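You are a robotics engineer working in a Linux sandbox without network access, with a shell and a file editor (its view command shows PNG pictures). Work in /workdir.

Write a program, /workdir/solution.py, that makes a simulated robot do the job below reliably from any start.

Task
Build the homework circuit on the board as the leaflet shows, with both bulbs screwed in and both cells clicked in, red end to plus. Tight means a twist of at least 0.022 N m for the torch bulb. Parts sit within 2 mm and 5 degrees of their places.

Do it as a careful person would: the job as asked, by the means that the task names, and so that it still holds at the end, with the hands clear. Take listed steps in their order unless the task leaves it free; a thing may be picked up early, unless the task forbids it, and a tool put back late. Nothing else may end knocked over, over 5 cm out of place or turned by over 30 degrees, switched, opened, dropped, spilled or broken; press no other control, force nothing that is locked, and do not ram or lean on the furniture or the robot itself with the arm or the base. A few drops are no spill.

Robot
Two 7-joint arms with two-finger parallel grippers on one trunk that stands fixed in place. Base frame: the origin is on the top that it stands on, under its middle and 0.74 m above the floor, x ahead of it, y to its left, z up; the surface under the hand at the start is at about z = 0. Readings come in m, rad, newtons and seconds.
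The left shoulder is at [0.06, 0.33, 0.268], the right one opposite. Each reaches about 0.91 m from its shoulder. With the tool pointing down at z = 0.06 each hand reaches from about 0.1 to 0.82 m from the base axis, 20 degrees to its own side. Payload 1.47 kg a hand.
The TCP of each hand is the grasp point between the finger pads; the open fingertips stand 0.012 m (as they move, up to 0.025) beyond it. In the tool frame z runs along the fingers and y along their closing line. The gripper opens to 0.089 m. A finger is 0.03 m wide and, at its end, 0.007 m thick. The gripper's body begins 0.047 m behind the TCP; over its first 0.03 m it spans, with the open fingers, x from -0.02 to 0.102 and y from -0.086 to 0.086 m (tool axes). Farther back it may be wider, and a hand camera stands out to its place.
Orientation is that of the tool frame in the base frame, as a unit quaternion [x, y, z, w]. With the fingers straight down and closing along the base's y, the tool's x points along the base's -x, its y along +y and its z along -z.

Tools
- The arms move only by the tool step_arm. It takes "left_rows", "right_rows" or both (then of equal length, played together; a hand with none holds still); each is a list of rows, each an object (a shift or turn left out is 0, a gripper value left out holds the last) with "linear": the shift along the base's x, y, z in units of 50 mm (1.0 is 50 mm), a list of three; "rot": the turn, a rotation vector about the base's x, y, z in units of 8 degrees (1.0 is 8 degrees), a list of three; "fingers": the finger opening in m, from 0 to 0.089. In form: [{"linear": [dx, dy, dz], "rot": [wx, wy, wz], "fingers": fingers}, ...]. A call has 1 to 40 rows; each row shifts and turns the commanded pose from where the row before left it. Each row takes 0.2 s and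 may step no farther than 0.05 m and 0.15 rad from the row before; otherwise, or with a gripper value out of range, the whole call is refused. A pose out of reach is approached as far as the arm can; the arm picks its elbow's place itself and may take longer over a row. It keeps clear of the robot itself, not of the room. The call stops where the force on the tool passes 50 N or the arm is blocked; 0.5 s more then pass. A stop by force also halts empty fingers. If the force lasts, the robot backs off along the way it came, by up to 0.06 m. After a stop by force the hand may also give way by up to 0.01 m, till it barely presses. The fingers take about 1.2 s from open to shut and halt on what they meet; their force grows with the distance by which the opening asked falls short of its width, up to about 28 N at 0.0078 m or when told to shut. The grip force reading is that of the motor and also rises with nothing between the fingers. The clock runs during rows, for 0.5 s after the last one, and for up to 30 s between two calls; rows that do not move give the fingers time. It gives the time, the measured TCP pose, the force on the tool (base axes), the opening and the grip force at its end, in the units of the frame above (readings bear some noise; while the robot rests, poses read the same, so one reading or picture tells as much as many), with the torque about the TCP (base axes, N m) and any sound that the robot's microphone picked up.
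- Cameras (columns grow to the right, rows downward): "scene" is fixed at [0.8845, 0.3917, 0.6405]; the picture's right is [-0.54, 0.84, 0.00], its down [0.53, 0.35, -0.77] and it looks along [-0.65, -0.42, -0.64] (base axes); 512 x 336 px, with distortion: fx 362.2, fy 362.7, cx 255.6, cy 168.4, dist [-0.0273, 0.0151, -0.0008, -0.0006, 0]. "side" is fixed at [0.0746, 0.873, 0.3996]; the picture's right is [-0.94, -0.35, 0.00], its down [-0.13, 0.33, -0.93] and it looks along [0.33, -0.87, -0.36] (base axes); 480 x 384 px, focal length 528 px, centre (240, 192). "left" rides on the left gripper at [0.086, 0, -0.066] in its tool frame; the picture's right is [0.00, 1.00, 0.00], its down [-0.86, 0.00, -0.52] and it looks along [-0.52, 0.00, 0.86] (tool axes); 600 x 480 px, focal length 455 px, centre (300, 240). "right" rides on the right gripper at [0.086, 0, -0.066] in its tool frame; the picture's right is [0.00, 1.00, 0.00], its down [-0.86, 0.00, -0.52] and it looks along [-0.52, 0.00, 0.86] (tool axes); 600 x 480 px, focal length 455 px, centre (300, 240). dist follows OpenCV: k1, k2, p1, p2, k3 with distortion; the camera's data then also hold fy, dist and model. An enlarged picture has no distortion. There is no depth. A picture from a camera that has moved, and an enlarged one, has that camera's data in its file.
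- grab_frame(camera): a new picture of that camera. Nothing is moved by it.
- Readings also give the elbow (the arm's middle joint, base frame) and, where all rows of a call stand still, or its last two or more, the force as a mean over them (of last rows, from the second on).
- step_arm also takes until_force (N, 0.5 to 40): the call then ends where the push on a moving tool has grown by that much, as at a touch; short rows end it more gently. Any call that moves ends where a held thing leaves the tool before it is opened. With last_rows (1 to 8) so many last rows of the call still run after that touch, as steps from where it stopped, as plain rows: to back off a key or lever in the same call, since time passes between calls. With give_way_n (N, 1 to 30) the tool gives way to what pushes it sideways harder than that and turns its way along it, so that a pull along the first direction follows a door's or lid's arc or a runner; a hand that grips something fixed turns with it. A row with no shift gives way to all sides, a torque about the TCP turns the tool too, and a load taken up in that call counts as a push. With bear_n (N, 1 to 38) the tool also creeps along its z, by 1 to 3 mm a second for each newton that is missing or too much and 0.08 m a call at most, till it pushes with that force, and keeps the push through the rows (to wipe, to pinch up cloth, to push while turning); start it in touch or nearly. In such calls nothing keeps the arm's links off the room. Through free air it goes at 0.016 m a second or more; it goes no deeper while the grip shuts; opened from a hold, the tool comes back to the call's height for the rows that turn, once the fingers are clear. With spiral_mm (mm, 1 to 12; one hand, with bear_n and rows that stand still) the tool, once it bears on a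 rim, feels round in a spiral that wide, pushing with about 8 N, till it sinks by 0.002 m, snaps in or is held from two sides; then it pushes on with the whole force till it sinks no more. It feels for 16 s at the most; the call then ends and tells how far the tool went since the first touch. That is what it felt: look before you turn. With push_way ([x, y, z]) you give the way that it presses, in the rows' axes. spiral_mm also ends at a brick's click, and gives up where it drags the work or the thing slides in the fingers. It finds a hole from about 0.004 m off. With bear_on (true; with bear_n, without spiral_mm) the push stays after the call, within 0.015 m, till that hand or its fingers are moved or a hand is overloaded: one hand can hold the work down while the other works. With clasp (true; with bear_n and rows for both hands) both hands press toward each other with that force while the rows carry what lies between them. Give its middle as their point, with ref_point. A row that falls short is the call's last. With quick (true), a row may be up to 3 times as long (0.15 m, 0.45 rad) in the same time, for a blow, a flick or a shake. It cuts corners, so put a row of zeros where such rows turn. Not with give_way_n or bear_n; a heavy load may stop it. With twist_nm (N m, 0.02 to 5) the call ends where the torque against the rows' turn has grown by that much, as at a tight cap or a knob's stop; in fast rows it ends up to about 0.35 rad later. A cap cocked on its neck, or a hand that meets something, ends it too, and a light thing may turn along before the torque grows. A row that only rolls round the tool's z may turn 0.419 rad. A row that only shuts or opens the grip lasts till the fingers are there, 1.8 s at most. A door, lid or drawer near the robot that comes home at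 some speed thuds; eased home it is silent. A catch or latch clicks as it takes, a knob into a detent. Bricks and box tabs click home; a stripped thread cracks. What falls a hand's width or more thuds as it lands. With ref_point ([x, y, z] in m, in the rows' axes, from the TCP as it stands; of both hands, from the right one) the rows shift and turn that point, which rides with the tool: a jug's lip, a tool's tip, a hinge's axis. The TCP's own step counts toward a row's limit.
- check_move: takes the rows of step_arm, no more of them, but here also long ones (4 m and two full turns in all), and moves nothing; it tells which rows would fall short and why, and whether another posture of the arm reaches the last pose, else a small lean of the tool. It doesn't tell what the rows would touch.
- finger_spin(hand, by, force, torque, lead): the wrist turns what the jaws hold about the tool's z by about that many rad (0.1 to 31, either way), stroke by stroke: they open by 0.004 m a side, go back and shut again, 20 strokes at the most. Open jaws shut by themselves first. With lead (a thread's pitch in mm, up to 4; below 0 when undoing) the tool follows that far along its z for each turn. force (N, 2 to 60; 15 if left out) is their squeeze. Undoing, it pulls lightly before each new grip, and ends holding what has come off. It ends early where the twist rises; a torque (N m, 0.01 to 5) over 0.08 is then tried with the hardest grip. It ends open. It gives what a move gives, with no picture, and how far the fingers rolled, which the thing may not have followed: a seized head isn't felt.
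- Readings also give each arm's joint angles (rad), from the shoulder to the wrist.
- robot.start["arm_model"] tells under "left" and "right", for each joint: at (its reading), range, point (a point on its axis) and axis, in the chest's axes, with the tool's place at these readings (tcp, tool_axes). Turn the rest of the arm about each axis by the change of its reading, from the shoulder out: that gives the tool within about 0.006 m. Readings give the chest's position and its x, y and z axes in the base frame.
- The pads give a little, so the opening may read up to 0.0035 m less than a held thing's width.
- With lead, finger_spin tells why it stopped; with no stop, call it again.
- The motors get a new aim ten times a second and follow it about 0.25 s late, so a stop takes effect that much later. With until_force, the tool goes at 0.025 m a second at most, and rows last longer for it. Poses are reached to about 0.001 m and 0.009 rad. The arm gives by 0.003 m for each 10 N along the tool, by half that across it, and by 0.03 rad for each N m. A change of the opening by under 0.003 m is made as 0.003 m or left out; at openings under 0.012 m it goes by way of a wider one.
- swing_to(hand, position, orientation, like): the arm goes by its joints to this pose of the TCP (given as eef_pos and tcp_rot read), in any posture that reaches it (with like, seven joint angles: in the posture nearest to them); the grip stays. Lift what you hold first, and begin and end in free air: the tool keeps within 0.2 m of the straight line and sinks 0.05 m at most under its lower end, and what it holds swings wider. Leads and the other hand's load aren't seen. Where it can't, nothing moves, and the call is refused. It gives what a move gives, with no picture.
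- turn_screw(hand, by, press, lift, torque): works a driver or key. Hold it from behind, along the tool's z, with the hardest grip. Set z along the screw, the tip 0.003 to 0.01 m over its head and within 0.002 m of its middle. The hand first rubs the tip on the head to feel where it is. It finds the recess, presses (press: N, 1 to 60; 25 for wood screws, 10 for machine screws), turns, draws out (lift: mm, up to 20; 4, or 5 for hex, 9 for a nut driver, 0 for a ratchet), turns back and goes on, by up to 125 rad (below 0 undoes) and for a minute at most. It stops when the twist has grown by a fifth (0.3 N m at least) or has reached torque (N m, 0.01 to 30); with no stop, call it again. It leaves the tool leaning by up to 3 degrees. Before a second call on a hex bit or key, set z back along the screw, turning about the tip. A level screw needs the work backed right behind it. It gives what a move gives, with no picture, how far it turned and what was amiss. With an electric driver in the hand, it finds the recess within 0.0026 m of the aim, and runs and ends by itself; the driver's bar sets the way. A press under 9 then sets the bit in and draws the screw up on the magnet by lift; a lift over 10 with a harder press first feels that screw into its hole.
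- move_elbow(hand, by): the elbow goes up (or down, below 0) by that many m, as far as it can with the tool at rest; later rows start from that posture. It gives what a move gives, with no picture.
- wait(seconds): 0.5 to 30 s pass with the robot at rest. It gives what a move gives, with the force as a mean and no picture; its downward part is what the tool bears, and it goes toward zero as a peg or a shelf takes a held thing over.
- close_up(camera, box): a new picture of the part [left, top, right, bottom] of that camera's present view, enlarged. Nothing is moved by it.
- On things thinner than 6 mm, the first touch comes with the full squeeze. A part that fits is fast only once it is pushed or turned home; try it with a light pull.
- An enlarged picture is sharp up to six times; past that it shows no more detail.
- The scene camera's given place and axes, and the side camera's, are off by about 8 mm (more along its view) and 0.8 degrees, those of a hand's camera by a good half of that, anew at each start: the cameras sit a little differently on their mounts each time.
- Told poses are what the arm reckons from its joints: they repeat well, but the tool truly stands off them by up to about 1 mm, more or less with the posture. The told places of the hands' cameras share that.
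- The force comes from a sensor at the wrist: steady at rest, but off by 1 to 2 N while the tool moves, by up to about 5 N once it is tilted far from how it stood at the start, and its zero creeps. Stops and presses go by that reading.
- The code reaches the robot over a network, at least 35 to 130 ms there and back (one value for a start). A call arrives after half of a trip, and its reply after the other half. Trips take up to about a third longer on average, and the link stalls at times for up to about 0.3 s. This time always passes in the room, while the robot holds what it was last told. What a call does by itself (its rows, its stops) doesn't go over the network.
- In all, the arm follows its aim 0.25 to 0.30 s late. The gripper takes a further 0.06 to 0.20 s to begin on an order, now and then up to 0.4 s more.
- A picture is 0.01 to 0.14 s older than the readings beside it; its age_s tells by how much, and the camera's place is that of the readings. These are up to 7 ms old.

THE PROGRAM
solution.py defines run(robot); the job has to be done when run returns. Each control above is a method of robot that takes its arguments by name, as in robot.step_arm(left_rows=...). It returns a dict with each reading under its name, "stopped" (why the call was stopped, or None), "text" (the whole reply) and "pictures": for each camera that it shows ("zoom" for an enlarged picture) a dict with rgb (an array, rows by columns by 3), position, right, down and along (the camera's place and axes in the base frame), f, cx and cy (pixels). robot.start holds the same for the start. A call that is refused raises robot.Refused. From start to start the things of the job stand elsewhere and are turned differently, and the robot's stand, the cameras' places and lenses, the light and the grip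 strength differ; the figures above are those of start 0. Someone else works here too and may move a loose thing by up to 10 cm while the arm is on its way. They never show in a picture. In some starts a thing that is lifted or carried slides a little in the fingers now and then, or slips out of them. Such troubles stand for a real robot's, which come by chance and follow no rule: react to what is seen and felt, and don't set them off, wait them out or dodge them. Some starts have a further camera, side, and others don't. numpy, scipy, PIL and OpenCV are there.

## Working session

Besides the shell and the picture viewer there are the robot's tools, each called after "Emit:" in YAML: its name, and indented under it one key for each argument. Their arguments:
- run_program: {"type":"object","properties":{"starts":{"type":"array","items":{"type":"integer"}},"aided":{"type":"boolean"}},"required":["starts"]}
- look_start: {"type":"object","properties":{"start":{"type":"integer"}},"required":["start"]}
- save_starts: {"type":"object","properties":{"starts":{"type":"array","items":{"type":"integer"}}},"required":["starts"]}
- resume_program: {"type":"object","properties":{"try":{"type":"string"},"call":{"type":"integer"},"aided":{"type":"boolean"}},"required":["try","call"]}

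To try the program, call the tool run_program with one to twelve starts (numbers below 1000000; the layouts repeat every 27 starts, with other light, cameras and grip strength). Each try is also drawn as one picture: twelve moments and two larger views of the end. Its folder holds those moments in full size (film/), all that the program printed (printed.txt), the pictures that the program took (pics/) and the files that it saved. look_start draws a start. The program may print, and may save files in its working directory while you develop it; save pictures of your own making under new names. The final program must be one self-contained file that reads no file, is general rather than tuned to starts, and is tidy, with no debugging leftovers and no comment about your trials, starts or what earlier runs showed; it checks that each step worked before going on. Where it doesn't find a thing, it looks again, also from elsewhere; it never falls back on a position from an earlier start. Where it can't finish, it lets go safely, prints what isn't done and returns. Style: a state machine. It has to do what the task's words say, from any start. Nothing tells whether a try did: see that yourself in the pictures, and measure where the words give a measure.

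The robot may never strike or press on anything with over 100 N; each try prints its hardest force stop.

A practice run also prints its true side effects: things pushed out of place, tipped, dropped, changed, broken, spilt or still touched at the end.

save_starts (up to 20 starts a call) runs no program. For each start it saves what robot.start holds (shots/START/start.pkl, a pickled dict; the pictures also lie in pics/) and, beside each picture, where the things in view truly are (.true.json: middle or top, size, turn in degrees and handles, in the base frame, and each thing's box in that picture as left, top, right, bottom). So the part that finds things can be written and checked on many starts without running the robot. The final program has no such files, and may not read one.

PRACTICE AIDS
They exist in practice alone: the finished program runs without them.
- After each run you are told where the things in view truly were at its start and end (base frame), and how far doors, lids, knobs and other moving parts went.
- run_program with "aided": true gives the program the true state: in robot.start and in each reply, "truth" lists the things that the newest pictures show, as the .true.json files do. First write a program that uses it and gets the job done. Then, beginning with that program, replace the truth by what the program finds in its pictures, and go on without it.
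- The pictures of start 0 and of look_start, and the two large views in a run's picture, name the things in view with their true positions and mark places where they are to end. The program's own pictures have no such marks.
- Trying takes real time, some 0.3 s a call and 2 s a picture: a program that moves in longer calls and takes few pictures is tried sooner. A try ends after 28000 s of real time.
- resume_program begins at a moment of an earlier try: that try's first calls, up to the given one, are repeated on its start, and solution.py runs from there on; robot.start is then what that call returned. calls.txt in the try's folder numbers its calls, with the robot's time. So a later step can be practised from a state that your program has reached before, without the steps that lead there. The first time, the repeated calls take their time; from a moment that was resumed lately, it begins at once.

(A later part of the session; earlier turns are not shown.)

```bash
cd /workdir && wc -l src/*.py && grep -A1 REFUSED runs/016_start9/log.txt | cut -c1-700 | head -30
```

```text
   96 src/a_frames.py
  128 src/b_things.py
  147 src/c_kinematics.py
  111 src/d_views.py
  153 src/e_fit.py
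  141 src/f_find.py
  153 src/g_room.py
  210 src/h_arm.py
  215 src/i_plan.py
  128 src/j_scout.py
  285 src/k_job.py
 1767 total
204 swing_to REFUSED it found no way there; nothing moved {'position': [0.105, -0.243, 0.084], 'like': [0.693, 0.534, 0.784, 2.092, -0.756, 0.402, -2.758]} from [0.754, 0.337, 0.515, 2.187, -0.525, 0.813, -1.543] clear [0.027 0.026 0.025 0.02  0.009]
   check_move every row is in reach
--
210 swing_to REFUSED it found no way there; nothing moved {'position': [0.105, -0.243, 0.084], 'like': [0.693, 0.534, 0.784, 2.092, -0.756, 0.402, -2.758]} from [0.716, 0.208, 0.565, 2.166, -0.403, 0.925, -1.646] clear [0.047 0.029 0.018 0.014 0.009]
   check_move every row is in reach
```

```bash
cd /workdir && cat src/a_frames.py src/b_things.py src/c_kinematics.py
```

```text
"""Builds the homework circuit: blocks onto their pins, cells into their cradles, bulbs into their sockets.

The hand cameras survey the table and are calibrated on the board. A state machine then takes the parts in the
leaflet's order. Each part is looked at before it is gripped, measured in the fingers, pushed home under force
control and checked. Lengths are in m, angles in rad, and a pose is a 4 x 4 matrix in the base frame.
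"""
import itertools
from collections import Counter
from dataclasses import dataclass, field

import cv2
import numpy as np
from scipy import ndimage
from scipy.sparse.csgraph import dijkstra
from scipy.spatial.transform import Rotation

# ---------------------------------------------------------------------------------------------------------------------
# Frames
# ---------------------------------------------------------------------------------------------------------------------

DEG = np.pi / 180


def frame(position=(0, 0, 0), rotation=np.eye(3)):
    pose = np.eye(4)
    pose[:3, :3] = rotation
    pose[:3, 3] = position
    return pose


def shift(x=0.0, y=0.0, z=0.0):
    return frame((x, y, z))


def turn(x=0.0, y=0.0, z=0.0):
    """The turn with this rotation vector."""
    return frame(rotation=cv2.Rodrigues(np.array([x, y, z], float))[0])


def nudge(six):
    """The pose made of a shift and a rotation vector."""
    return shift(*six[:3]) @ turn(*six[3:])


def inverse(pose):
    return np.linalg.inv(pose)


def apply(pose, points):
    return np.asarray(points) @ np.swapaxes(pose[..., :3, :3], -1, -2) + pose[..., None, :3, 3]


def rotation_vector(pose):
    return Rotation.from_matrix(pose[:3, :3]).as_rotvec()


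def heading(pose):
    return np.arctan2(pose[1, 0], pose[0, 0])


def close_to(a, b, distance, angle):
    return np.linalg.norm(a[:3, 3] - b[:3, 3]) < distance and np.linalg.norm(rotation_vector(inverse(a) @ b)) < angle


def unit(vectors):
    return vectors / np.maximum(np.linalg.norm(vectors, axis=-1, keepdims=True), 1e-12)


@dataclass
class Box:
    pose: np.ndarray
    half: np.ndarray

    @classmethod
    def between(cls, low, high):
        low, high = np.array(low), np.array(high)
        return cls(frame((low + high) / 2), abs(high - low) / 2)

    def moved(self, pose):
        return Box(pose @ self.pose, self.half)

    def corners(self):
        return apply(self.pose, np.array(list(itertools.product((-1, 1), repeat=3))) * self.half)

    def distance(self, points):
        beyond = abs((points - self.pose[:3, 3]) @ self.pose[:3, :3]) - self.half
        return np.linalg.norm(np.maximum(beyond, 0), axis=-1) + np.minimum(beyond.max(-1), 0)

    def hides(self, points, eye):
        """Which of the points the box hides from the eye."""
        start = (points - self.pose[:3, 3]) @ self.pose[:3, :3]
        way = unit((eye - points) @ self.pose[:3, :3]) + 1e-12
        a, b = (-self.half - start) / way, (self.half - start) / way
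        return np.maximum(a, b).min(-1) > np.maximum(np.minimum(a, b).max(-1), 0) + 2e-4


# ---------------------------------------------------------------------------------------------------------------------
# The board and the parts
# ---------------------------------------------------------------------------------------------------------------------
# The board's frame lies in the middle of its top, with x toward the cradles. A part's frame lies in the middle of its
# body or its glass, with x along it: toward a cell's red end and toward a bulb's thread.

BOARD_TOP = 0.012
BOARD_HALF = np.array([0.1, 0.135])
PITCH = 0.07
STRIP_WIDTH = 0.006
STRIP_LENGTH = 0.021
PIN_FROM_NODE = 0.018
PIN_HEIGHT = 0.01
CRADLES = ((0.07, 0.0), (0.07, 0.07))
CRADLE_BOXES = [Box.between((x - 0.0095, y - 0.0295, 0), (x + 0.0095, y + 0.0295, 0.0155)) for x, y in CRADLES]
BLOCK_HALF = np.array([0.025, 0.009, 0.008])
CELL_RADIUS = 0.007
GLASS_RADIUS = 0.0075
BULB_FOOT = 0.0203
BULB_THREAD = 0.004
SOCKET_RIM = 0.018


def board_strips():
    """The node and the direction of each brass strip."""
    nodes = [np.array([i, j, 0]) * PITCH for i in (-1, 0, 1) for j in (-1.5, -0.5, 0.5, 1.5)]
    for node, other in itertools.permutations(nodes, 2):
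        middle = (node + other)[:2] / 2
        if np.linalg.norm(other - node) < 1.1 * PITCH and not any(np.allclose(middle, place) for place in CRADLES):
            yield node, unit(other - node)


STRIPS = list(board_strips())


@dataclass
class Solid:
    """A convex piece of one colour."""
    colour: str
    points: np.ndarray

    def __post_init__(self):
        self.box = Box.between(self.points.min(0), self.points.max(0))


def rod(colour, axis, profile, centre=(0, 0, 0)):
    """A solid of revolution about a part's axis; the profile lists (place along the axis, radius)."""
    rings = [(along, radius * np.cos(a), radius * np.sin(a))
             for along, radius in profile for a in np.arange(0, 360, 15) * DEG]
    return Solid(colour, np.roll(rings, axis, axis=1) + centre)


def block(colour, *fittings):
    eyelets = [rod("brass", 2, [(BLOCK_HALF[2], 0.0042)], (x, 0, 0)) for x in (-0.017, 0.017)]
    return [Solid(colour, Box(np.eye(4), BLOCK_HALF).corners()), *fittings, *eyelets]


SOLIDS = {
    "switch": block("red", rod("pale", 2, [(0.008, 0.0075), (0.01, 0.0075)]),
                    rod("pale", 2, [(0.01, 0.005), (0.018, 0.005), (0.019, 0.0045)])),
    "resistor": block("green", rod("pale", 0, [(-0.009, 0.0032), (0.009, 0.0032)], (0, 0, 0.0114))),
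    "holder": block("yellow", rod("brass", 2, [(0.008, 0.007), (SOCKET_RIM, 0.007)])),
    "link": block("blue"),
    "cell": [rod("blue", 0, [(-0.025, CELL_RADIUS), (0.011, CELL_RADIUS)]),
             rod("red", 0, [(0.011, CELL_RADIUS), (0.0232, CELL_RADIUS), (0.0238, 0.0064)])],
    "bulb": [rod("pale", 0, [(-0.0087, 0.0045), (-0.008, 0.0062), (-0.0068, 0.0072), (-0.005, GLASS_RADIUS),
                             (0.005, GLASS_RADIUS), (0.009, 0.0048)]),
             rod("pale", 0, [(0.009, 0.0045), (0.0194, 0.0045), (BULB_FOOT, 0.0036)])],
}


def lyings(kind):
    """How a part may lie on the table with its length along x: the right way up, on its sides, upside down."""
    if kind == "cell":
        return [shift(z=CELL_RADIUS)]
    if kind == "bulb":
        return [shift(z=0.0072) @ turn(y=-3 * DEG)]
    sides = [shift(z=BLOCK_HALF[1]) @ turn(x=way * 90 * DEG) for way in (1, -1)]
    return [shift(z=BLOCK_HALF[2]), *sides] + [shift(z=BLOCK_HALF[2]) @ turn(x=np.pi)] * (kind == "link")


def flat_on_table(kind, pose):
    """The pose laid flat on the table if it is nearly so, else None."""
    for lying in lyings(kind):
        flat = shift(*pose[:2, 3]) @ turn(z=heading(pose)) @ lying
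        if close_to(flat, pose, 0.0035, 8 * DEG):
            return flat
    return None


@dataclass(eq=False)
class Part:
    kind: str
    pose: np.ndarray

    def boxes(self):
        return [solid.box.moved(self.pose) for solid in SOLIDS[self.kind] if solid.box.half.min() > 1e-4]


@dataclass(eq=False)
class Slot:
    """A place of the circuit, with the leaflet's step and the pose that its part is to have in the board's frame."""
    step: int
    kind: str
    pose: np.ndarray
    part: Part = None
    done: bool = False

    def __str__(self):
        return f"the {self.kind} at ({self.pose[0, 3]:.3f}, {self.pose[1, 3]:.3f}) on the board"


def circuit():
    """The places in the order of the leaflet's steps."""
    along_x, along_y = np.eye(4), turn(z=-90 * DEG)
    blocks = [(2, "switch", 0.07, -0.07, along_y), (2, "resistor", -0.035, -0.035, along_x),
              (2, "holder", 0, 0, along_y), (2, "holder", -0.07, 0, along_y),
              (3, "link", 0.035, 0.105, along_x), (3, "link", 0, 0.07, along_y), (3, "link", -0.035, 0.035, along_x),
              (3, "link", 0, -0.07, along_y), (3, "link", 0.035, -0.105, along_x)]
    return ([Slot(step, kind, shift(x, y, BLOCK_HALF[2]) @ way) for step, kind, x, y, way in blocks]
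            + [Slot(4, "cell", shift(x, y, 0.011) @ along_y) for x, y in CRADLES]
            + [Slot(4, "bulb", shift(x, y, 0.02 + BULB_FOOT) @ turn(y=90 * DEG))
               for _, kind, x, y, _ in blocks if kind == "holder"])


NEEDED = Counter(slot.kind for slot in circuit())


# ---------------------------------------------------------------------------------------------------------------------
# Kinematics
# ---------------------------------------------------------------------------------------------------------------------

TOOL_DOWN = turn(y=np.pi)
CAMERA_MOUNT = shift(0.0865, 0, -0.0661) @ turn(z=90 * DEG) @ turn(x=-31.14 * DEG)
WIDE_OPEN = 0.089

# Balls (x, y, z from the shoulder, radius) over the right arm's second to sixth link in the zero posture.
# The left arm is its mirror image.
LINK_BALLS = (
    [(0, 0, 0, 0.055), (0, 0.045, 0, 0.052), (0, 0.085, 0, 0.053), (0, 0.088, 0.06, 0.05), (0, 0.085, 0.125, 0.052),
     (0, 0.04, 0.125, 0.05), (0, 0, 0.125, 0.05), (0, 0, 0.18, 0.048)],
    [(0.008, 0, 0.235, 0.05), (0.052, 0.025, 0.293, 0.05), (0.052, -0.02, 0.293, 0.05)],
    [(0.052, -0.072, 0.293, 0.05), (0.015, -0.072, 0.34, 0.048), (-0.025, -0.07, 0.38, 0.05),
     (-0.025, -0.025, 0.38, 0.048), (-0.025, 0.01, 0.38, 0.046), (-0.025, 0, 0.43, 0.046)],
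    [(-0.025, 0, 0.475, 0.045), (-0.025, -0.015, 0.525, 0.045), (-0.025, -0.045, 0.58, 0.042),
     (-0.025, -0.045, 0.636, 0.046)],
    [(-0.025, 0.02, 0.636, 0.047), (-0.065, 0, 0.636, 0.046)])
UPPER_ARM, LOWER_ARM = slice(0, 8), slice(19, None)


def fingertip(gap):
    """How far the fingertips stand beyond the TCP."""
    return np.interp(gap, (0, 0.018, 0.032, 0.05, 0.089), (0.0246, 0.0252, 0.0248, 0.023, 0.0123))


def finger_boxes(gap):
    tip = fingertip(gap)
    steps = ((tip, tip - 0.012, 0.007), (tip - 0.012, tip - 0.04, 0.013), (tip - 0.04, tip - 0.075, 0.022))
    return [Box.between((-0.0155, side * gap / 2, far), (0.0155, side * (gap / 2 + thick), near))
            for side in (-1, 1) for far, near, thick in steps]


def hand_balls(gap):
    """The hand as balls (x, y, z, radius) in the tool frame."""
    tip = fingertip(gap)
    knuckle = np.array([gap / 2 + 0.009, tip - 0.047])
    crank = np.array([0.04 + 0.36 * gap, -0.04 - 0.3 * gap])
    balls = []
    for side in (-1, 1):
        balls += [(x, side * (gap / 2 + 0.0035), tip - z, 0.0035)
                  for x in (-0.0125, -0.006, 0, 0.006, 0.0125) for z in (0.003, 0.01)]
        balls += [(x, side * (gap / 2 + 0.0065), tip - z, 0.0065)
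                  for x in (-0.0095, 0, 0.0095) for z in (0.018, 0.028, 0.038)]
        balls += [(x, side * y, z, 0.012) for x in (-0.007, 0.007) for y, z in np.linspace(knuckle, crank, 4)]
        balls += [(0, side * 0.026, z, radius) for z, radius in ((-0.072, 0.028), (-0.1, 0.031), (-0.13, 0.035))]
    balls += [(0, 0, z, 0.043) for z in (-0.155, -0.185, -0.215, -0.25, -0.28)]
    balls += [(-0.04, 0, -0.09, 0.021), (-0.04, 0, -0.108, 0.021)]
    balls += [(0.095, 0, -0.079, 0.022), (0.072, 0, -0.095, 0.018), (0.048, 0, -0.11, 0.018)]
    return np.array(balls)


def angle_about(axis, a, b):
    """The turn about the axis that takes direction a toward direction b."""
    return np.arctan2(np.cross(a, b) @ axis, (a * b).sum(-1) - (a @ axis) * (b @ axis))


def two_turns(outer, inner, a, b, sign):
    """The turns about two axes at right angles that take vector a to vector b."""
    along_outer, along_inner = b @ outer, a @ inner
    rest = (a * a).sum(-1) - along_outer ** 2 - along_inner ** 2
    across = sign * np.sqrt(np.where(rest >= 0, rest, np.nan))
    middle = (along_outer[:, None] * outer + along_inner[:, None] * inner
              + across[:, None] * np.cross(outer, inner))
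    return angle_about(outer, middle, b), angle_about(inner, a, middle)


def crossing(point_a, axis_a, point_b, axis_b):
    along = np.linalg.lstsq(np.stack([axis_a, -axis_b], 1), point_b - point_a, rcond=None)[0]
    return point_a + along[0] * axis_a


class Chain:
    """The seven joints of one arm, reckoned from the posture in which they all read zero."""

    def __init__(self, start, hand):
        model = start["arm_model"][hand]
        chest = frame(start["chest position"], np.array(start["chest axes"]).T)
        self.low, self.high = np.array(model["range"]).T
        self.set_axes(apply(chest, model["point"]), unit(np.array(model["axis"]) @ chest[:3, :3].T))
        back = self.links(-np.array(model["at"]))
        self.tool = back[6] @ chest @ frame(model["tcp"], np.array(model["tool_axes"]).T)
        self.set_axes(apply(back, self.points[:, None])[:, 0], (back[:, :3, :3] @ self.axes[..., None])[..., 0])
        self.shoulder = crossing(self.points[0], self.axes[0], self.points[1], self.axes[1])
        self.wrist = crossing(self.points[4], self.axes[4], self.points[5], self.axes[5])
        self.elbow = self.points[3] + self.axes[3] * ((self.shoulder - self.points[3]) @ self.axes[3])
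        self.link_balls = [np.array(balls) * (1, -np.sign(self.shoulder[1]), 1, 1) for balls in LINK_BALLS]

    def set_axes(self, points, axes):
        self.points, self.axes = points, axes
        self.twists = np.zeros((7, 4, 4))
        self.twists[:, :3, :3] = np.cross(np.eye(3), axes[:, None])
        self.twists[:, :3, 3] = np.cross(points, axes)

    def joint(self, index, angle):
        twist, angle = self.twists[index], np.asarray(angle)[..., None, None]
        return np.eye(4) + np.sin(angle) * twist + (1 - np.cos(angle)) * (twist @ twist)

    def links(self, postures):
        """How each link has moved from the zero posture; the first index is the link."""
        return np.array(list(itertools.accumulate((self.joint(i, postures[..., i]) for i in range(7)), np.matmul)))

    def tool_pose(self, postures):
        return self.links(postures)[6] @ self.tool

    def postures(self, tool, rolls=np.arange(-170, 171, 5) * DEG):
        """All postures that give this tool pose with the last joint at one of the rolls."""
        roll = np.tile(rolls, 4)
        wrist_sign = np.repeat((1, -1, 1, -1), len(rolls))
        shoulder_sign = np.repeat((1, 1, -1, -1), len(rolls))
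        sixth = tool @ inverse(self.tool) @ self.joint(6, -roll)
        span = apply(inverse(sixth), [self.shoulder])[:, 0] - self.wrist
        upper, fore = self.shoulder - self.elbow, self.wrist - self.elbow
        cosine = (upper @ upper + fore @ fore - (span * span).sum(-1)) / (2 * np.sqrt((upper @ upper) * (fore @ fore)))
        bend = angle_about(self.axes[3], fore, upper) - np.arccos(np.where(abs(cosine) <= 1, cosine, np.nan))
        target = apply(self.joint(3, -bend), [self.shoulder])[:, 0] - self.wrist
        q5, q6 = two_turns(self.axes[4], self.axes[5], span, target, wrist_sign)
        third = (sixth @ self.joint(5, -q6) @ self.joint(4, -q5) @ self.joint(3, -bend))[:, :3, :3]
        q1, q2 = two_turns(self.axes[0], self.axes[1], np.tile(self.axes[2], (len(roll), 1)), third @ self.axes[2],
                           shoulder_sign)
        rest = (self.joint(1, -q2) @ self.joint(0, -q1))[:, :3, :3] @ third
        q3 = angle_about(self.axes[2], self.axes[1], rest @ self.axes[1])
        found = (np.stack([q1, q2, q3, bend, q5, q6, roll], 1) - self.low) % (2 * np.pi) + self.low
        return found[(found > self.low + 0.06).all(1) & (found < self.high - 0.06).all(1)]

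    def nearest(self, tool, like):
        """The posture for this tool pose that is nearest to another, or None if there is none close by."""
        found = self.postures(tool, like[6] + np.arange(-20, 20.1, 1) * DEG)
        gaps = np.linalg.norm(found - like, axis=1)
        return found[gaps.argmin()] if len(found) and gaps.min() < 1.0 else None

    def strain(self, postures):
        """How awkward postures are: twisted, stretched or near a joint's stop."""
        room = np.minimum(postures - self.low, self.high - postures)
        return (0.5 * postures[..., 2] ** 2 + 0.25 * postures[..., 4] ** 2
                + 12 * (np.maximum(0.45 - room, 0) ** 2).sum(-1) + 6 * np.maximum(1.0 - postures[..., 3], 0) ** 2
                + np.maximum(-postures[..., 5], 0))

    def balls(self, postures, in_hand):
        """Centres and radii of balls that cover the moving links and what rides on the tool."""
        links = self.links(postures)
        centres = [apply(link, balls[:, :3] + self.shoulder) for link, balls in zip(links[1:], self.link_balls)]
        centres.append(apply(links[6] @ self.tool, in_hand[:, :3]))
        return np.concatenate(centres, -2), np.concatenate([*self.link_balls, in_hand])[:, 3]
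```

```bash
cd /workdir && cat src/d_views.py src/e_fit.py src/f_find.py
```

```text
# ---------------------------------------------------------------------------------------------------------------------
# Pictures and the board in them
# ---------------------------------------------------------------------------------------------------------------------


@dataclass
class Camera:
    """What is learnt about a camera: how it sits off its told place, and the gains that balance its colours."""
    offset: np.ndarray = field(default_factory=lambda: np.eye(4))
    gains: np.ndarray = field(default_factory=lambda: np.ones(3, np.float32))


class View:
    def __init__(self, picture, camera, gap=None):
        self.rgb = np.asarray(picture["rgb"], np.uint8)
        self.told = frame(picture["position"], np.array([picture["right"], picture["down"], picture["along"]]).T)
        self.told[:3, :3] = Rotation.from_matrix(self.told[:3, :3]).as_matrix()
        self.lens = np.array([[picture["f"], 0, picture["cx"] - 0.5], [0, picture["f"], picture["cy"] - 0.5], [0, 0, 1]])
        self.size = np.array(self.rgb.shape[1::-1])
        self.camera, self.gap = camera, gap

    @property
    def pose(self):
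        return self.told @ self.camera.offset

    @property
    def eye(self):
        return self.pose[:3, 3]

    @property
    def tool(self):
        return self.told @ inverse(CAMERA_MOUNT)

    def fingers(self):
        return [] if self.gap is None else [box.moved(self.tool) for box in finger_boxes(self.gap)]

    def colours(self):
        return self.rgb * self.camera.gains

    def project(self, points, pose=None):
        pose = self.pose if pose is None else pose
        rays = (points - pose[:3, 3]) @ pose[:3, :3] @ self.lens.T
        return rays[..., :2] / np.maximum(rays[..., 2:], 1e-4)

    def pixels(self, length, pose):
        """How many pixels a length spans at a thing's distance."""
        return length * self.lens[0, 0] / np.linalg.norm(pose[:3, 3] - self.eye)

    def shows(self, pixels, border=0):
        return ((pixels >= border) & (pixels <= self.size - 1 - border)).all(-1)

    def at(self, pixels):
        """The colours at those of the pixels that lie in the picture."""
        columns, rows = np.round(pixels[self.shows(pixels)]).astype(int).T
        return self.rgb[rows, columns].astype(np.float32)

    def on_level(self, pixels, height):
        """The points at this height that the pixels show."""
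        rays = np.insert(np.asarray(pixels, float), 2, 1, axis=-1) @ inverse(self.lens).T @ self.pose[:3, :3].T
        return self.eye + rays * (height - self.eye[2]) / np.minimum(rays[..., 2:], -1e-6)

    def plan(self, image, origin, step, shape, height, blank=0):
        """The image laid onto a level grid whose rows run along x and whose columns run along y."""
        grid = np.array([[0, step, origin[0]], [step, 0, origin[1]], [0, 0, height], [0, 0, 1]])
        warp = self.lens @ (inverse(self.pose) @ grid)[:3]
        flat = cv2.warpPerspective(image, warp, tuple(shape[::-1]), flags=cv2.INTER_LINEAR | cv2.WARP_INVERSE_MAP,
                                   borderValue=blank)
        flat[np.add.outer(np.arange(shape[0]) * warp[2, 1], np.arange(shape[1]) * warp[2, 0]) < -warp[2, 2]] = blank
        return flat


def board_template(step, yaw):
    """The board as its blue light shows it, on a grid like that of View.plan."""
    fine = step / 3
    image = np.full((3 * (2 * int(0.175 / step) + 1),) * 2, 0.15, np.float32)

    def paint(box, value):
        corners = box.moved(turn(z=yaw)).corners()[:, 1::-1] / fine + (len(image) - 1) / 2
        cv2.fillConvexPoly(image, cv2.convexHull(np.round(corners).astype(np.int32)), value)

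    paint(Box(np.eye(4), np.append(BOARD_HALF, 0)), 1.0)
    for node, way in STRIPS:
        across = np.cross((0, 0, 1), way) * STRIP_WIDTH / 2
        paint(Box.between(node - across, node + way * STRIP_LENGTH + across), 0.2)
    for box in CRADLE_BOXES:
        paint(box, 0.0)
    return cv2.resize(image, None, fx=1 / 3, fy=1 / 3, interpolation=cv2.INTER_AREA)


def find_board(view, near=None):
    """The board's rough pose in a view and how well it matches, searched everywhere or near a known pose."""
    if near is None:
        step, origin, span, yaws = 0.004, np.array([-0.15, -1.0]), (1.1, 2.0), np.arange(-180, 180, 4) * DEG
    else:
        step, origin, span, yaws = 0.002, near[:2, 3] - 0.24, (0.48, 0.48), heading(near) + np.arange(-6, 7) * DEG
    flat = view.plan(view.rgb[..., 2].astype(np.float32), origin, step, (np.array(span) / step).astype(int), BOARD_TOP)

    def detail(image):
        return image - cv2.GaussianBlur(image, None, 0.012 / step)

    flat, best = detail(flat), (None, -1.0)
    flat[::2, ::2] += 0.5
    for yaw in yaws:
        template = detail(board_template(step, yaw))
        _, score, _, corner = cv2.minMaxLoc(cv2.matchTemplate(flat, template, cv2.TM_CCOEFF_NORMED))
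        if score > best[1]:
            x, y = origin + (np.array(corner[::-1]) + len(template) // 2) * step
            best = (shift(x, y, BOARD_TOP) @ turn(z=yaw), score)
    return best


# ---------------------------------------------------------------------------------------------------------------------
# Fitting shapes to the edges in pictures
# ---------------------------------------------------------------------------------------------------------------------

EDGE_STEP = 0.5


@dataclass
class Edges:
    """Points of a model, and the lines in a view on which they were found."""
    view: View
    points: np.ndarray
    normals: np.ndarray
    lines: np.ndarray
    sought: int

    def misses(self, pose, camera=None):
        return (self.view.project(apply(pose, self.points), camera) * self.normals).sum(-1) - self.lines


def seek_edges(view, pose, points, tangents, inward, reach, strength, hiders=()):
    """Looks across the model's edges, as far as the reach, for the strongest step in the picture."""
    places = apply(pose, points)
    pixels = view.project(places)
    along = unit(view.project(apply(pose, points + 1e-4 * tangents)) - pixels)
    normals = along[:, ::-1] * (1, -1)
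    normals *= np.where(((view.project(apply(pose, inward)) - pixels) * normals).sum(-1) > 0, -1, 1)[:, None]
    radius = int(max(2.0, view.pixels(reach, pose)) / EDGE_STEP) + 8
    seen = view.shows(pixels, 5)
    for box in [*view.fingers(), *hiders]:
        seen &= ~box.hides(places, view.eye)
    points, pixels, normals = points[seen], pixels[seen], normals[seen]
    if not seen.any():
        return Edges(view, points, normals, np.zeros(0), 0)
    offsets = np.arange(-radius, radius + 1) * EDGE_STEP
    across = (pixels[:, None] + offsets[:, None] * normals[:, None]).astype(np.float32)
    aside = (normals[:, None, ::-1] * (1, -1)).astype(np.float32)
    profile = sum(cv2.remap(view.rgb, across + k * aside, None, cv2.INTER_LINEAR, borderMode=cv2.BORDER_REPLICATE)
                  .astype(np.float32) for k in (-1, 0, 1)) / 3 * view.camera.gains
    steps = strength(profile) * np.exp(-0.7 * (offsets / (radius * EDGE_STEP)) ** 2)
    peak = steps[:, 7:-7].argmax(1) + 7
    before, best, after = (steps[np.arange(len(peak)), peak + k] for k in (-1, 0, 1))
    found = (best > 1) & (best >= np.maximum(before, after))
    offset = offsets[peak] + EDGE_STEP * 0.5 * (before - after) / np.minimum(before - 2 * best + after, -1e-6)
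    return Edges(view, points[found], normals[found], ((pixels * normals).sum(-1) + offset)[found], len(points))


def slope(profile):
    return ndimage.gaussian_filter1d(profile, 1.5, axis=1, order=1) / EDGE_STEP


def solve(misses, start, spread, scale):
    """Robust least squares for unknowns that are expected within the spread about zero."""
    unknowns = np.array(start, float)
    for _ in range(5):
        miss = misses(unknowns)
        if not len(miss):
            break
        slopes = np.stack([(misses(unknowns + step) - miss) / 1e-6 for step in np.eye(len(unknowns)) * 1e-6], 1)
        weights = min(1.0, 100 / len(miss)) / (1 + (miss / scale) ** 2) ** 2
        firmness = 1 / np.asarray(spread) ** 2
        unknowns -= np.linalg.solve((slopes.T * weights) @ slopes + np.diag(firmness),
                                    (slopes.T * weights) @ miss + firmness * unknowns)
    return unknowns


@dataclass
class Fit:
    pose: np.ndarray
    edges: list

    def hits(self):
        return np.array([(abs(edges.misses(self.pose)) < max(1.5, edges.view.pixels(0.0004, self.pose))).sum()
                         for edges in self.edges])

    def shares(self):
        return self.hits() / np.maximum([edges.sought for edges in self.edges], 20)

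    @property
    def share(self):
        """How much of what should be in sight was found where it should be."""
        return self.hits().sum() / max(sum(edges.sought for edges in self.edges), 20)


def settle(seek, views, pose, spread, reaches):
    """Moves a pose, within the spread along and about its own axes, till the model lies on the views' edges."""
    unknowns, found = np.zeros(6), []
    for reach in reaches:
        found = [seek(view, pose @ nudge(unknowns), reach) for view in views]
        pixels = max(view.pixels(reach, pose) for view in views)

        def misses(trial):
            moved = pose @ nudge(trial)
            return np.concatenate([edges.misses(moved) for edges in found])

        unknowns = solve(misses, unknowns, spread, max(pixels, 1.5))
    return Fit(pose @ nudge(unknowns), found)


def strip_edges():
    """Points on the strips' long edges, with the edge's direction and a point inside."""
    return np.array([(node + along * way + side * STRIP_WIDTH / 2 * np.cross((0, 0, 1), way), way, node + along * way)
                     for node, way in STRIPS for along in np.linspace(0.007, 0.014, 4) for side in (-1, 1)])


STRIP_EDGES = np.swapaxes(strip_edges(), 0, 1)


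def fit_board(view, pose, spread, reaches, hiders=()):
    hiders = [*hiders, *(box.moved(pose) for box in CRADLE_BOXES)]

    def brass_to_board(profile):
        return slope(profile[..., 2]) / (0.04 * profile[..., 2].max(1, keepdims=True) + 2)

    def seek(view, pose, reach):
        return seek_edges(view, pose, *STRIP_EDGES, reach, brass_to_board, hiders)

    return settle(seek, [view], pose, spread, reaches)


def sight_board(view, rough):
    """The board's fit in a far view, where it may show well off the rough pose, or None."""
    pose, score = find_board(view, rough)
    fit = fit_board(view, pose, [0.005] * 3 + [0.02] * 3, (0.005, 0.003, 0.002))
    return fit if score > 0.45 and fit.share > 0.6 else None


def calibrate(fits):
    """Finds the board's pose, and each camera's offset and colour balance, from fits of the board."""
    found = [fit.edges[0] for fit in fits]
    cameras = list({id(edges.view.camera): edges.view.camera for edges in found}.values())
    middle = shift(*np.median([fit.pose[:2, 3] for fit in fits], axis=0), BOARD_TOP) @ turn(z=heading(fits[0].pose))

    def misses(unknowns):
        for camera, six in zip(cameras, unknowns[3:].reshape(-1, 6)):
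            camera.offset = nudge(six)
        board = middle @ shift(*unknowns[:2]) @ turn(z=unknowns[2])
        return np.concatenate([edges.misses(board) for edges in found])

    spread = [0.1] * 3 + ([0.02] * 3 + [0.05] * 3) * len(cameras)
    unknowns = np.zeros(len(spread))
    for scale in (50, 5, 2.5):
        unknowns = solve(misses, unknowns, spread, scale)
    if np.median(abs(misses(unknowns))) > 2.0:
        raise Trouble("the views of the board disagree")
    board = middle @ shift(*unknowns[:2]) @ turn(z=unknowns[2])
    bare = apply(board, [(x, y, 0) for x in (-0.035, 0.035) for y in (-0.07, 0, 0.07)])
    for camera in cameras:
        tints = np.concatenate([edges.view.at(edges.view.project(bare)) for edges in found if edges.view.camera is camera])
        camera.gains = (1 / np.median(tints / tints[:, 1:2].clip(1), axis=0)).astype(np.float32)
    return board


# ---------------------------------------------------------------------------------------------------------------------
# Finding the parts
# ---------------------------------------------------------------------------------------------------------------------

# For each colour, the hues in degrees and the saturations at which it begins, is full, stays full and ends.
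COLOURS = {
    "red": ((-35, -20, 9, 16), (0.35, 0.55, 1, 2)),
    "wood": ((8, 15, 30, 35), (0.3, 0.42, 0.84, 0.95)),
    "brass": ((22, 28, 40, 44), (0.35, 0.55, 1, 2)),
    "yellow": ((37, 42, 70, 85), (0.25, 0.45, 1, 2)),
    "green": ((70, 95, 160, 180), (0.2, 0.4, 1, 2)),
    "blue": ((185, 200, 245, 270), (0.2, 0.4, 1, 2)),
    "pale": ((-62, -61, 301, 302), (-1, 0, 0.35, 0.58)),
}

# How far a fit may move a part along and about its own axes.
FLAT_SPREAD = np.array([0.01, 0.01, 0.0001, 0.001, 0.001, 0.3])
FREE_SPREAD = np.array([0.01, 0.01, 0.01, 0.01, 0.1, 0.3])


def likeness(colours, name):
    """How much balanced colours are of the named one, from 0 to 1."""
    hue, saturation, value = cv2.split(cv2.cvtColor(colours, cv2.COLOR_RGB2HSV))
    hues, saturations = COLOURS[name]
    return (np.interp((hue + 60) % 360 - 60, hues, (0, 1, 1, 0))
            * np.interp(saturation * value / (value + 6), saturations, (0, 1, 1, 0)))


def outline(solid, view, pose):
    """Points on a solid's outline in a view, with the outline's direction there."""
    pixels = view.project(apply(pose, solid.points))
    hull = cv2.convexHull(pixels.astype(np.float32), returnPoints=False)[:, 0]
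    ahead = np.roll(hull, -1)
    lengths = np.linalg.norm(pixels[ahead] - pixels[hull], axis=1) + 1e-9
    count = int(np.linalg.norm(solid.box.half) / 0.0005) + 4
    marks = (np.arange(count) + 0.5) / count * lengths.sum()
    side = np.searchsorted(lengths.cumsum(), marks)
    sides = (solid.points[ahead] - solid.points[hull])[side]
    points = solid.points[ahead][side] - sides * ((lengths.cumsum()[side] - marks) / lengths[side])[:, None]
    return points, unit(sides), np.ptp(pixels, axis=0).max()


def fit_part(kind, views, pose, spread, reaches, hiders=()):
    def seek(view, pose, reach):
        found = []
        for solid in SOLIDS[kind]:
            def out_of_colour(profile):
                like = likeness(profile, solid.colour)
                step = np.linalg.norm(slope(profile), axis=-1) * 60 / (profile.max((1, 2))[:, None] + 40)
                return step * np.roll(like, 4, 1) * (1 - (0.7 if solid.colour == "pale" else 0.95) * np.roll(like, -4, 1))

            points, tangents, size = outline(solid, view, pose)
            if size > 14 or kind in ("cell", "bulb") or not found:
                others = [other.box.moved(pose) for other in SOLIDS[kind] if other is not solid]
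                found.append(seek_edges(view, pose, points, tangents, solid.box.pose[None, :3, 3], reach, out_of_colour,
                                        [*others, *hiders]))
        return Edges(view, *(np.concatenate([getattr(edges, name) for edges in found])
                             for name in ("points", "normals", "lines")), sum(edges.sought for edges in found))

    return settle(seek, views, pose, spread, reaches)


def patches(view, colour, height):
    """The level poses of the patches of a colour that have about a part's size."""
    mask = cv2.morphologyEx((likeness(view.colours(), colour) > 0.5).astype(np.uint8), cv2.MORPH_OPEN, np.ones((2, 2)))
    if colour == "pale":
        mask &= view.rgb.max(-1) > 60
    mask = cv2.morphologyEx(mask, cv2.MORPH_CLOSE, np.ones((3, 3)))
    count, labels, stats, _ = cv2.connectedComponentsWithStats(mask)
    for label in np.flatnonzero((stats[:, 4] > 60) & (stats[:, 4] < 40000) & (np.arange(count) > 0)):
        left, top, width, tall, _ = stats[label]
        pixels = cv2.convexHull(cv2.findNonZero((labels[top:top + tall, left:left + width] == label).astype(np.uint8)))
        hull = view.on_level(pixels[:, 0] + (left, top), height)[:, :2]
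        moments = cv2.moments((hull * 1000).astype(np.float32))
        if 130 < moments["m00"] < 2600 and np.ptp(hull, axis=0).max() < 0.085:
            yaw = 0.5 * np.arctan2(2 * moments["mu11"], moments["mu20"] - moments["mu02"])
            yield shift(*np.array([moments["m10"], moments["m01"]]) / moments["m00"] / 1000) @ turn(z=yaw)


def filled(kind, view, pose):
    """How far a part's body shows its colour where it is thought to be, from 0 to 1."""
    shares = []
    for solid in SOLIDS[kind][:2 if kind in ("cell", "bulb") else 1]:
        middle = solid.box.pose[:3, 3]
        rim = outline(solid, view, pose)[0]
        points = apply(pose, np.concatenate([middle + share * (rim - middle) for share in (0.45, 0.75)]))
        for box in view.fingers():
            points = points[~box.hides(points, view.eye)]
        colours = view.at(view.project(points)) * view.camera.gains
        if len(colours) > 5:
            shares.append(likeness(colours[None], solid.colour).mean())
    return min(1.0, min(shares, default=0) / (0.85 if kind == "bulb" else 0.6))


def sureness(kind, fit):
    """For each view of a fit, how well the part's outline and its colour show there."""
    return fit.shares() * [filled(kind, edges.view, fit.pose) for edges in fit.edges]


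def best_guess(kind, view, patch, fallen):
    """The fit in one view of the way to lie that best explains a patch of the part's first colour, or None."""
    if kind in ("cell", "bulb"):
        off_centre = shift(0.007 if kind == "cell" else -0.004)
        guesses = [patch @ turn(z=way) @ off_centre @ lyings(kind)[0] for way in (0, np.pi)]
    else:
        guesses = [patch @ lying for lying in lyings(kind)[:None if fallen else 1]]
    fits = [fit_part(kind, [view], guess, flat_spread(guess), (0.008, 0.004, 0.0015))
            for guess in guesses if filled(kind, view, guess) > 0.3]
    return max(fits, key=lambda fit: sureness(kind, fit)[0], default=None)


def flat_spread(pose):
    return FLAT_SPREAD if abs(pose[2, 2]) > 0.7 else FLAT_SPREAD[[0, 2, 1, 3, 5, 4]]


def find_parts(kind, views, known, level, fallen):
    """The parts of a kind on which several views agree and that are not known yet, the surest first."""
    def taken(place, parts):
        return any(box.distance(place) < 0.004 for part in parts for box in part.boxes())

    found = []
    for view in views:
        for patch in patches(view, SOLIDS[kind][0].colour, level + 0.008):
            if taken(patch[:3, 3] + (0, 0, level + 0.008), [*known, *(part for score, part in found if score > 0.9)]):
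                continue
            seen = best_guess(kind, view, shift(z=level) @ patch, fallen)
            if seen is None or sureness(kind, seen)[0] < 0.45:
                continue
            showing = [other for other in views if other is view or other.shows(other.project(seen.pose[:3, 3]), 15)]
            fit = fit_part(kind, showing, seen.pose, FREE_SPREAD, (0.006, 0.004, 0.002, 0.002))
            best = np.sort(np.append(sureness(kind, fit), (0, 0)))[::-1][:3]
            if best[1] > 0.6 and 0.003 < fit.pose[2, 3] < 0.055:
                flat = flat_on_table(kind, fit.pose)
                found.append((best.mean(), Part(kind, fit.pose if flat is None else flat)))
    parts = []
    for _, part in sorted(found, key=lambda item: -item[0]):
        if not taken(part.pose[:3, 3], [*known, *parts]):
            parts.append(part)
    return parts
```

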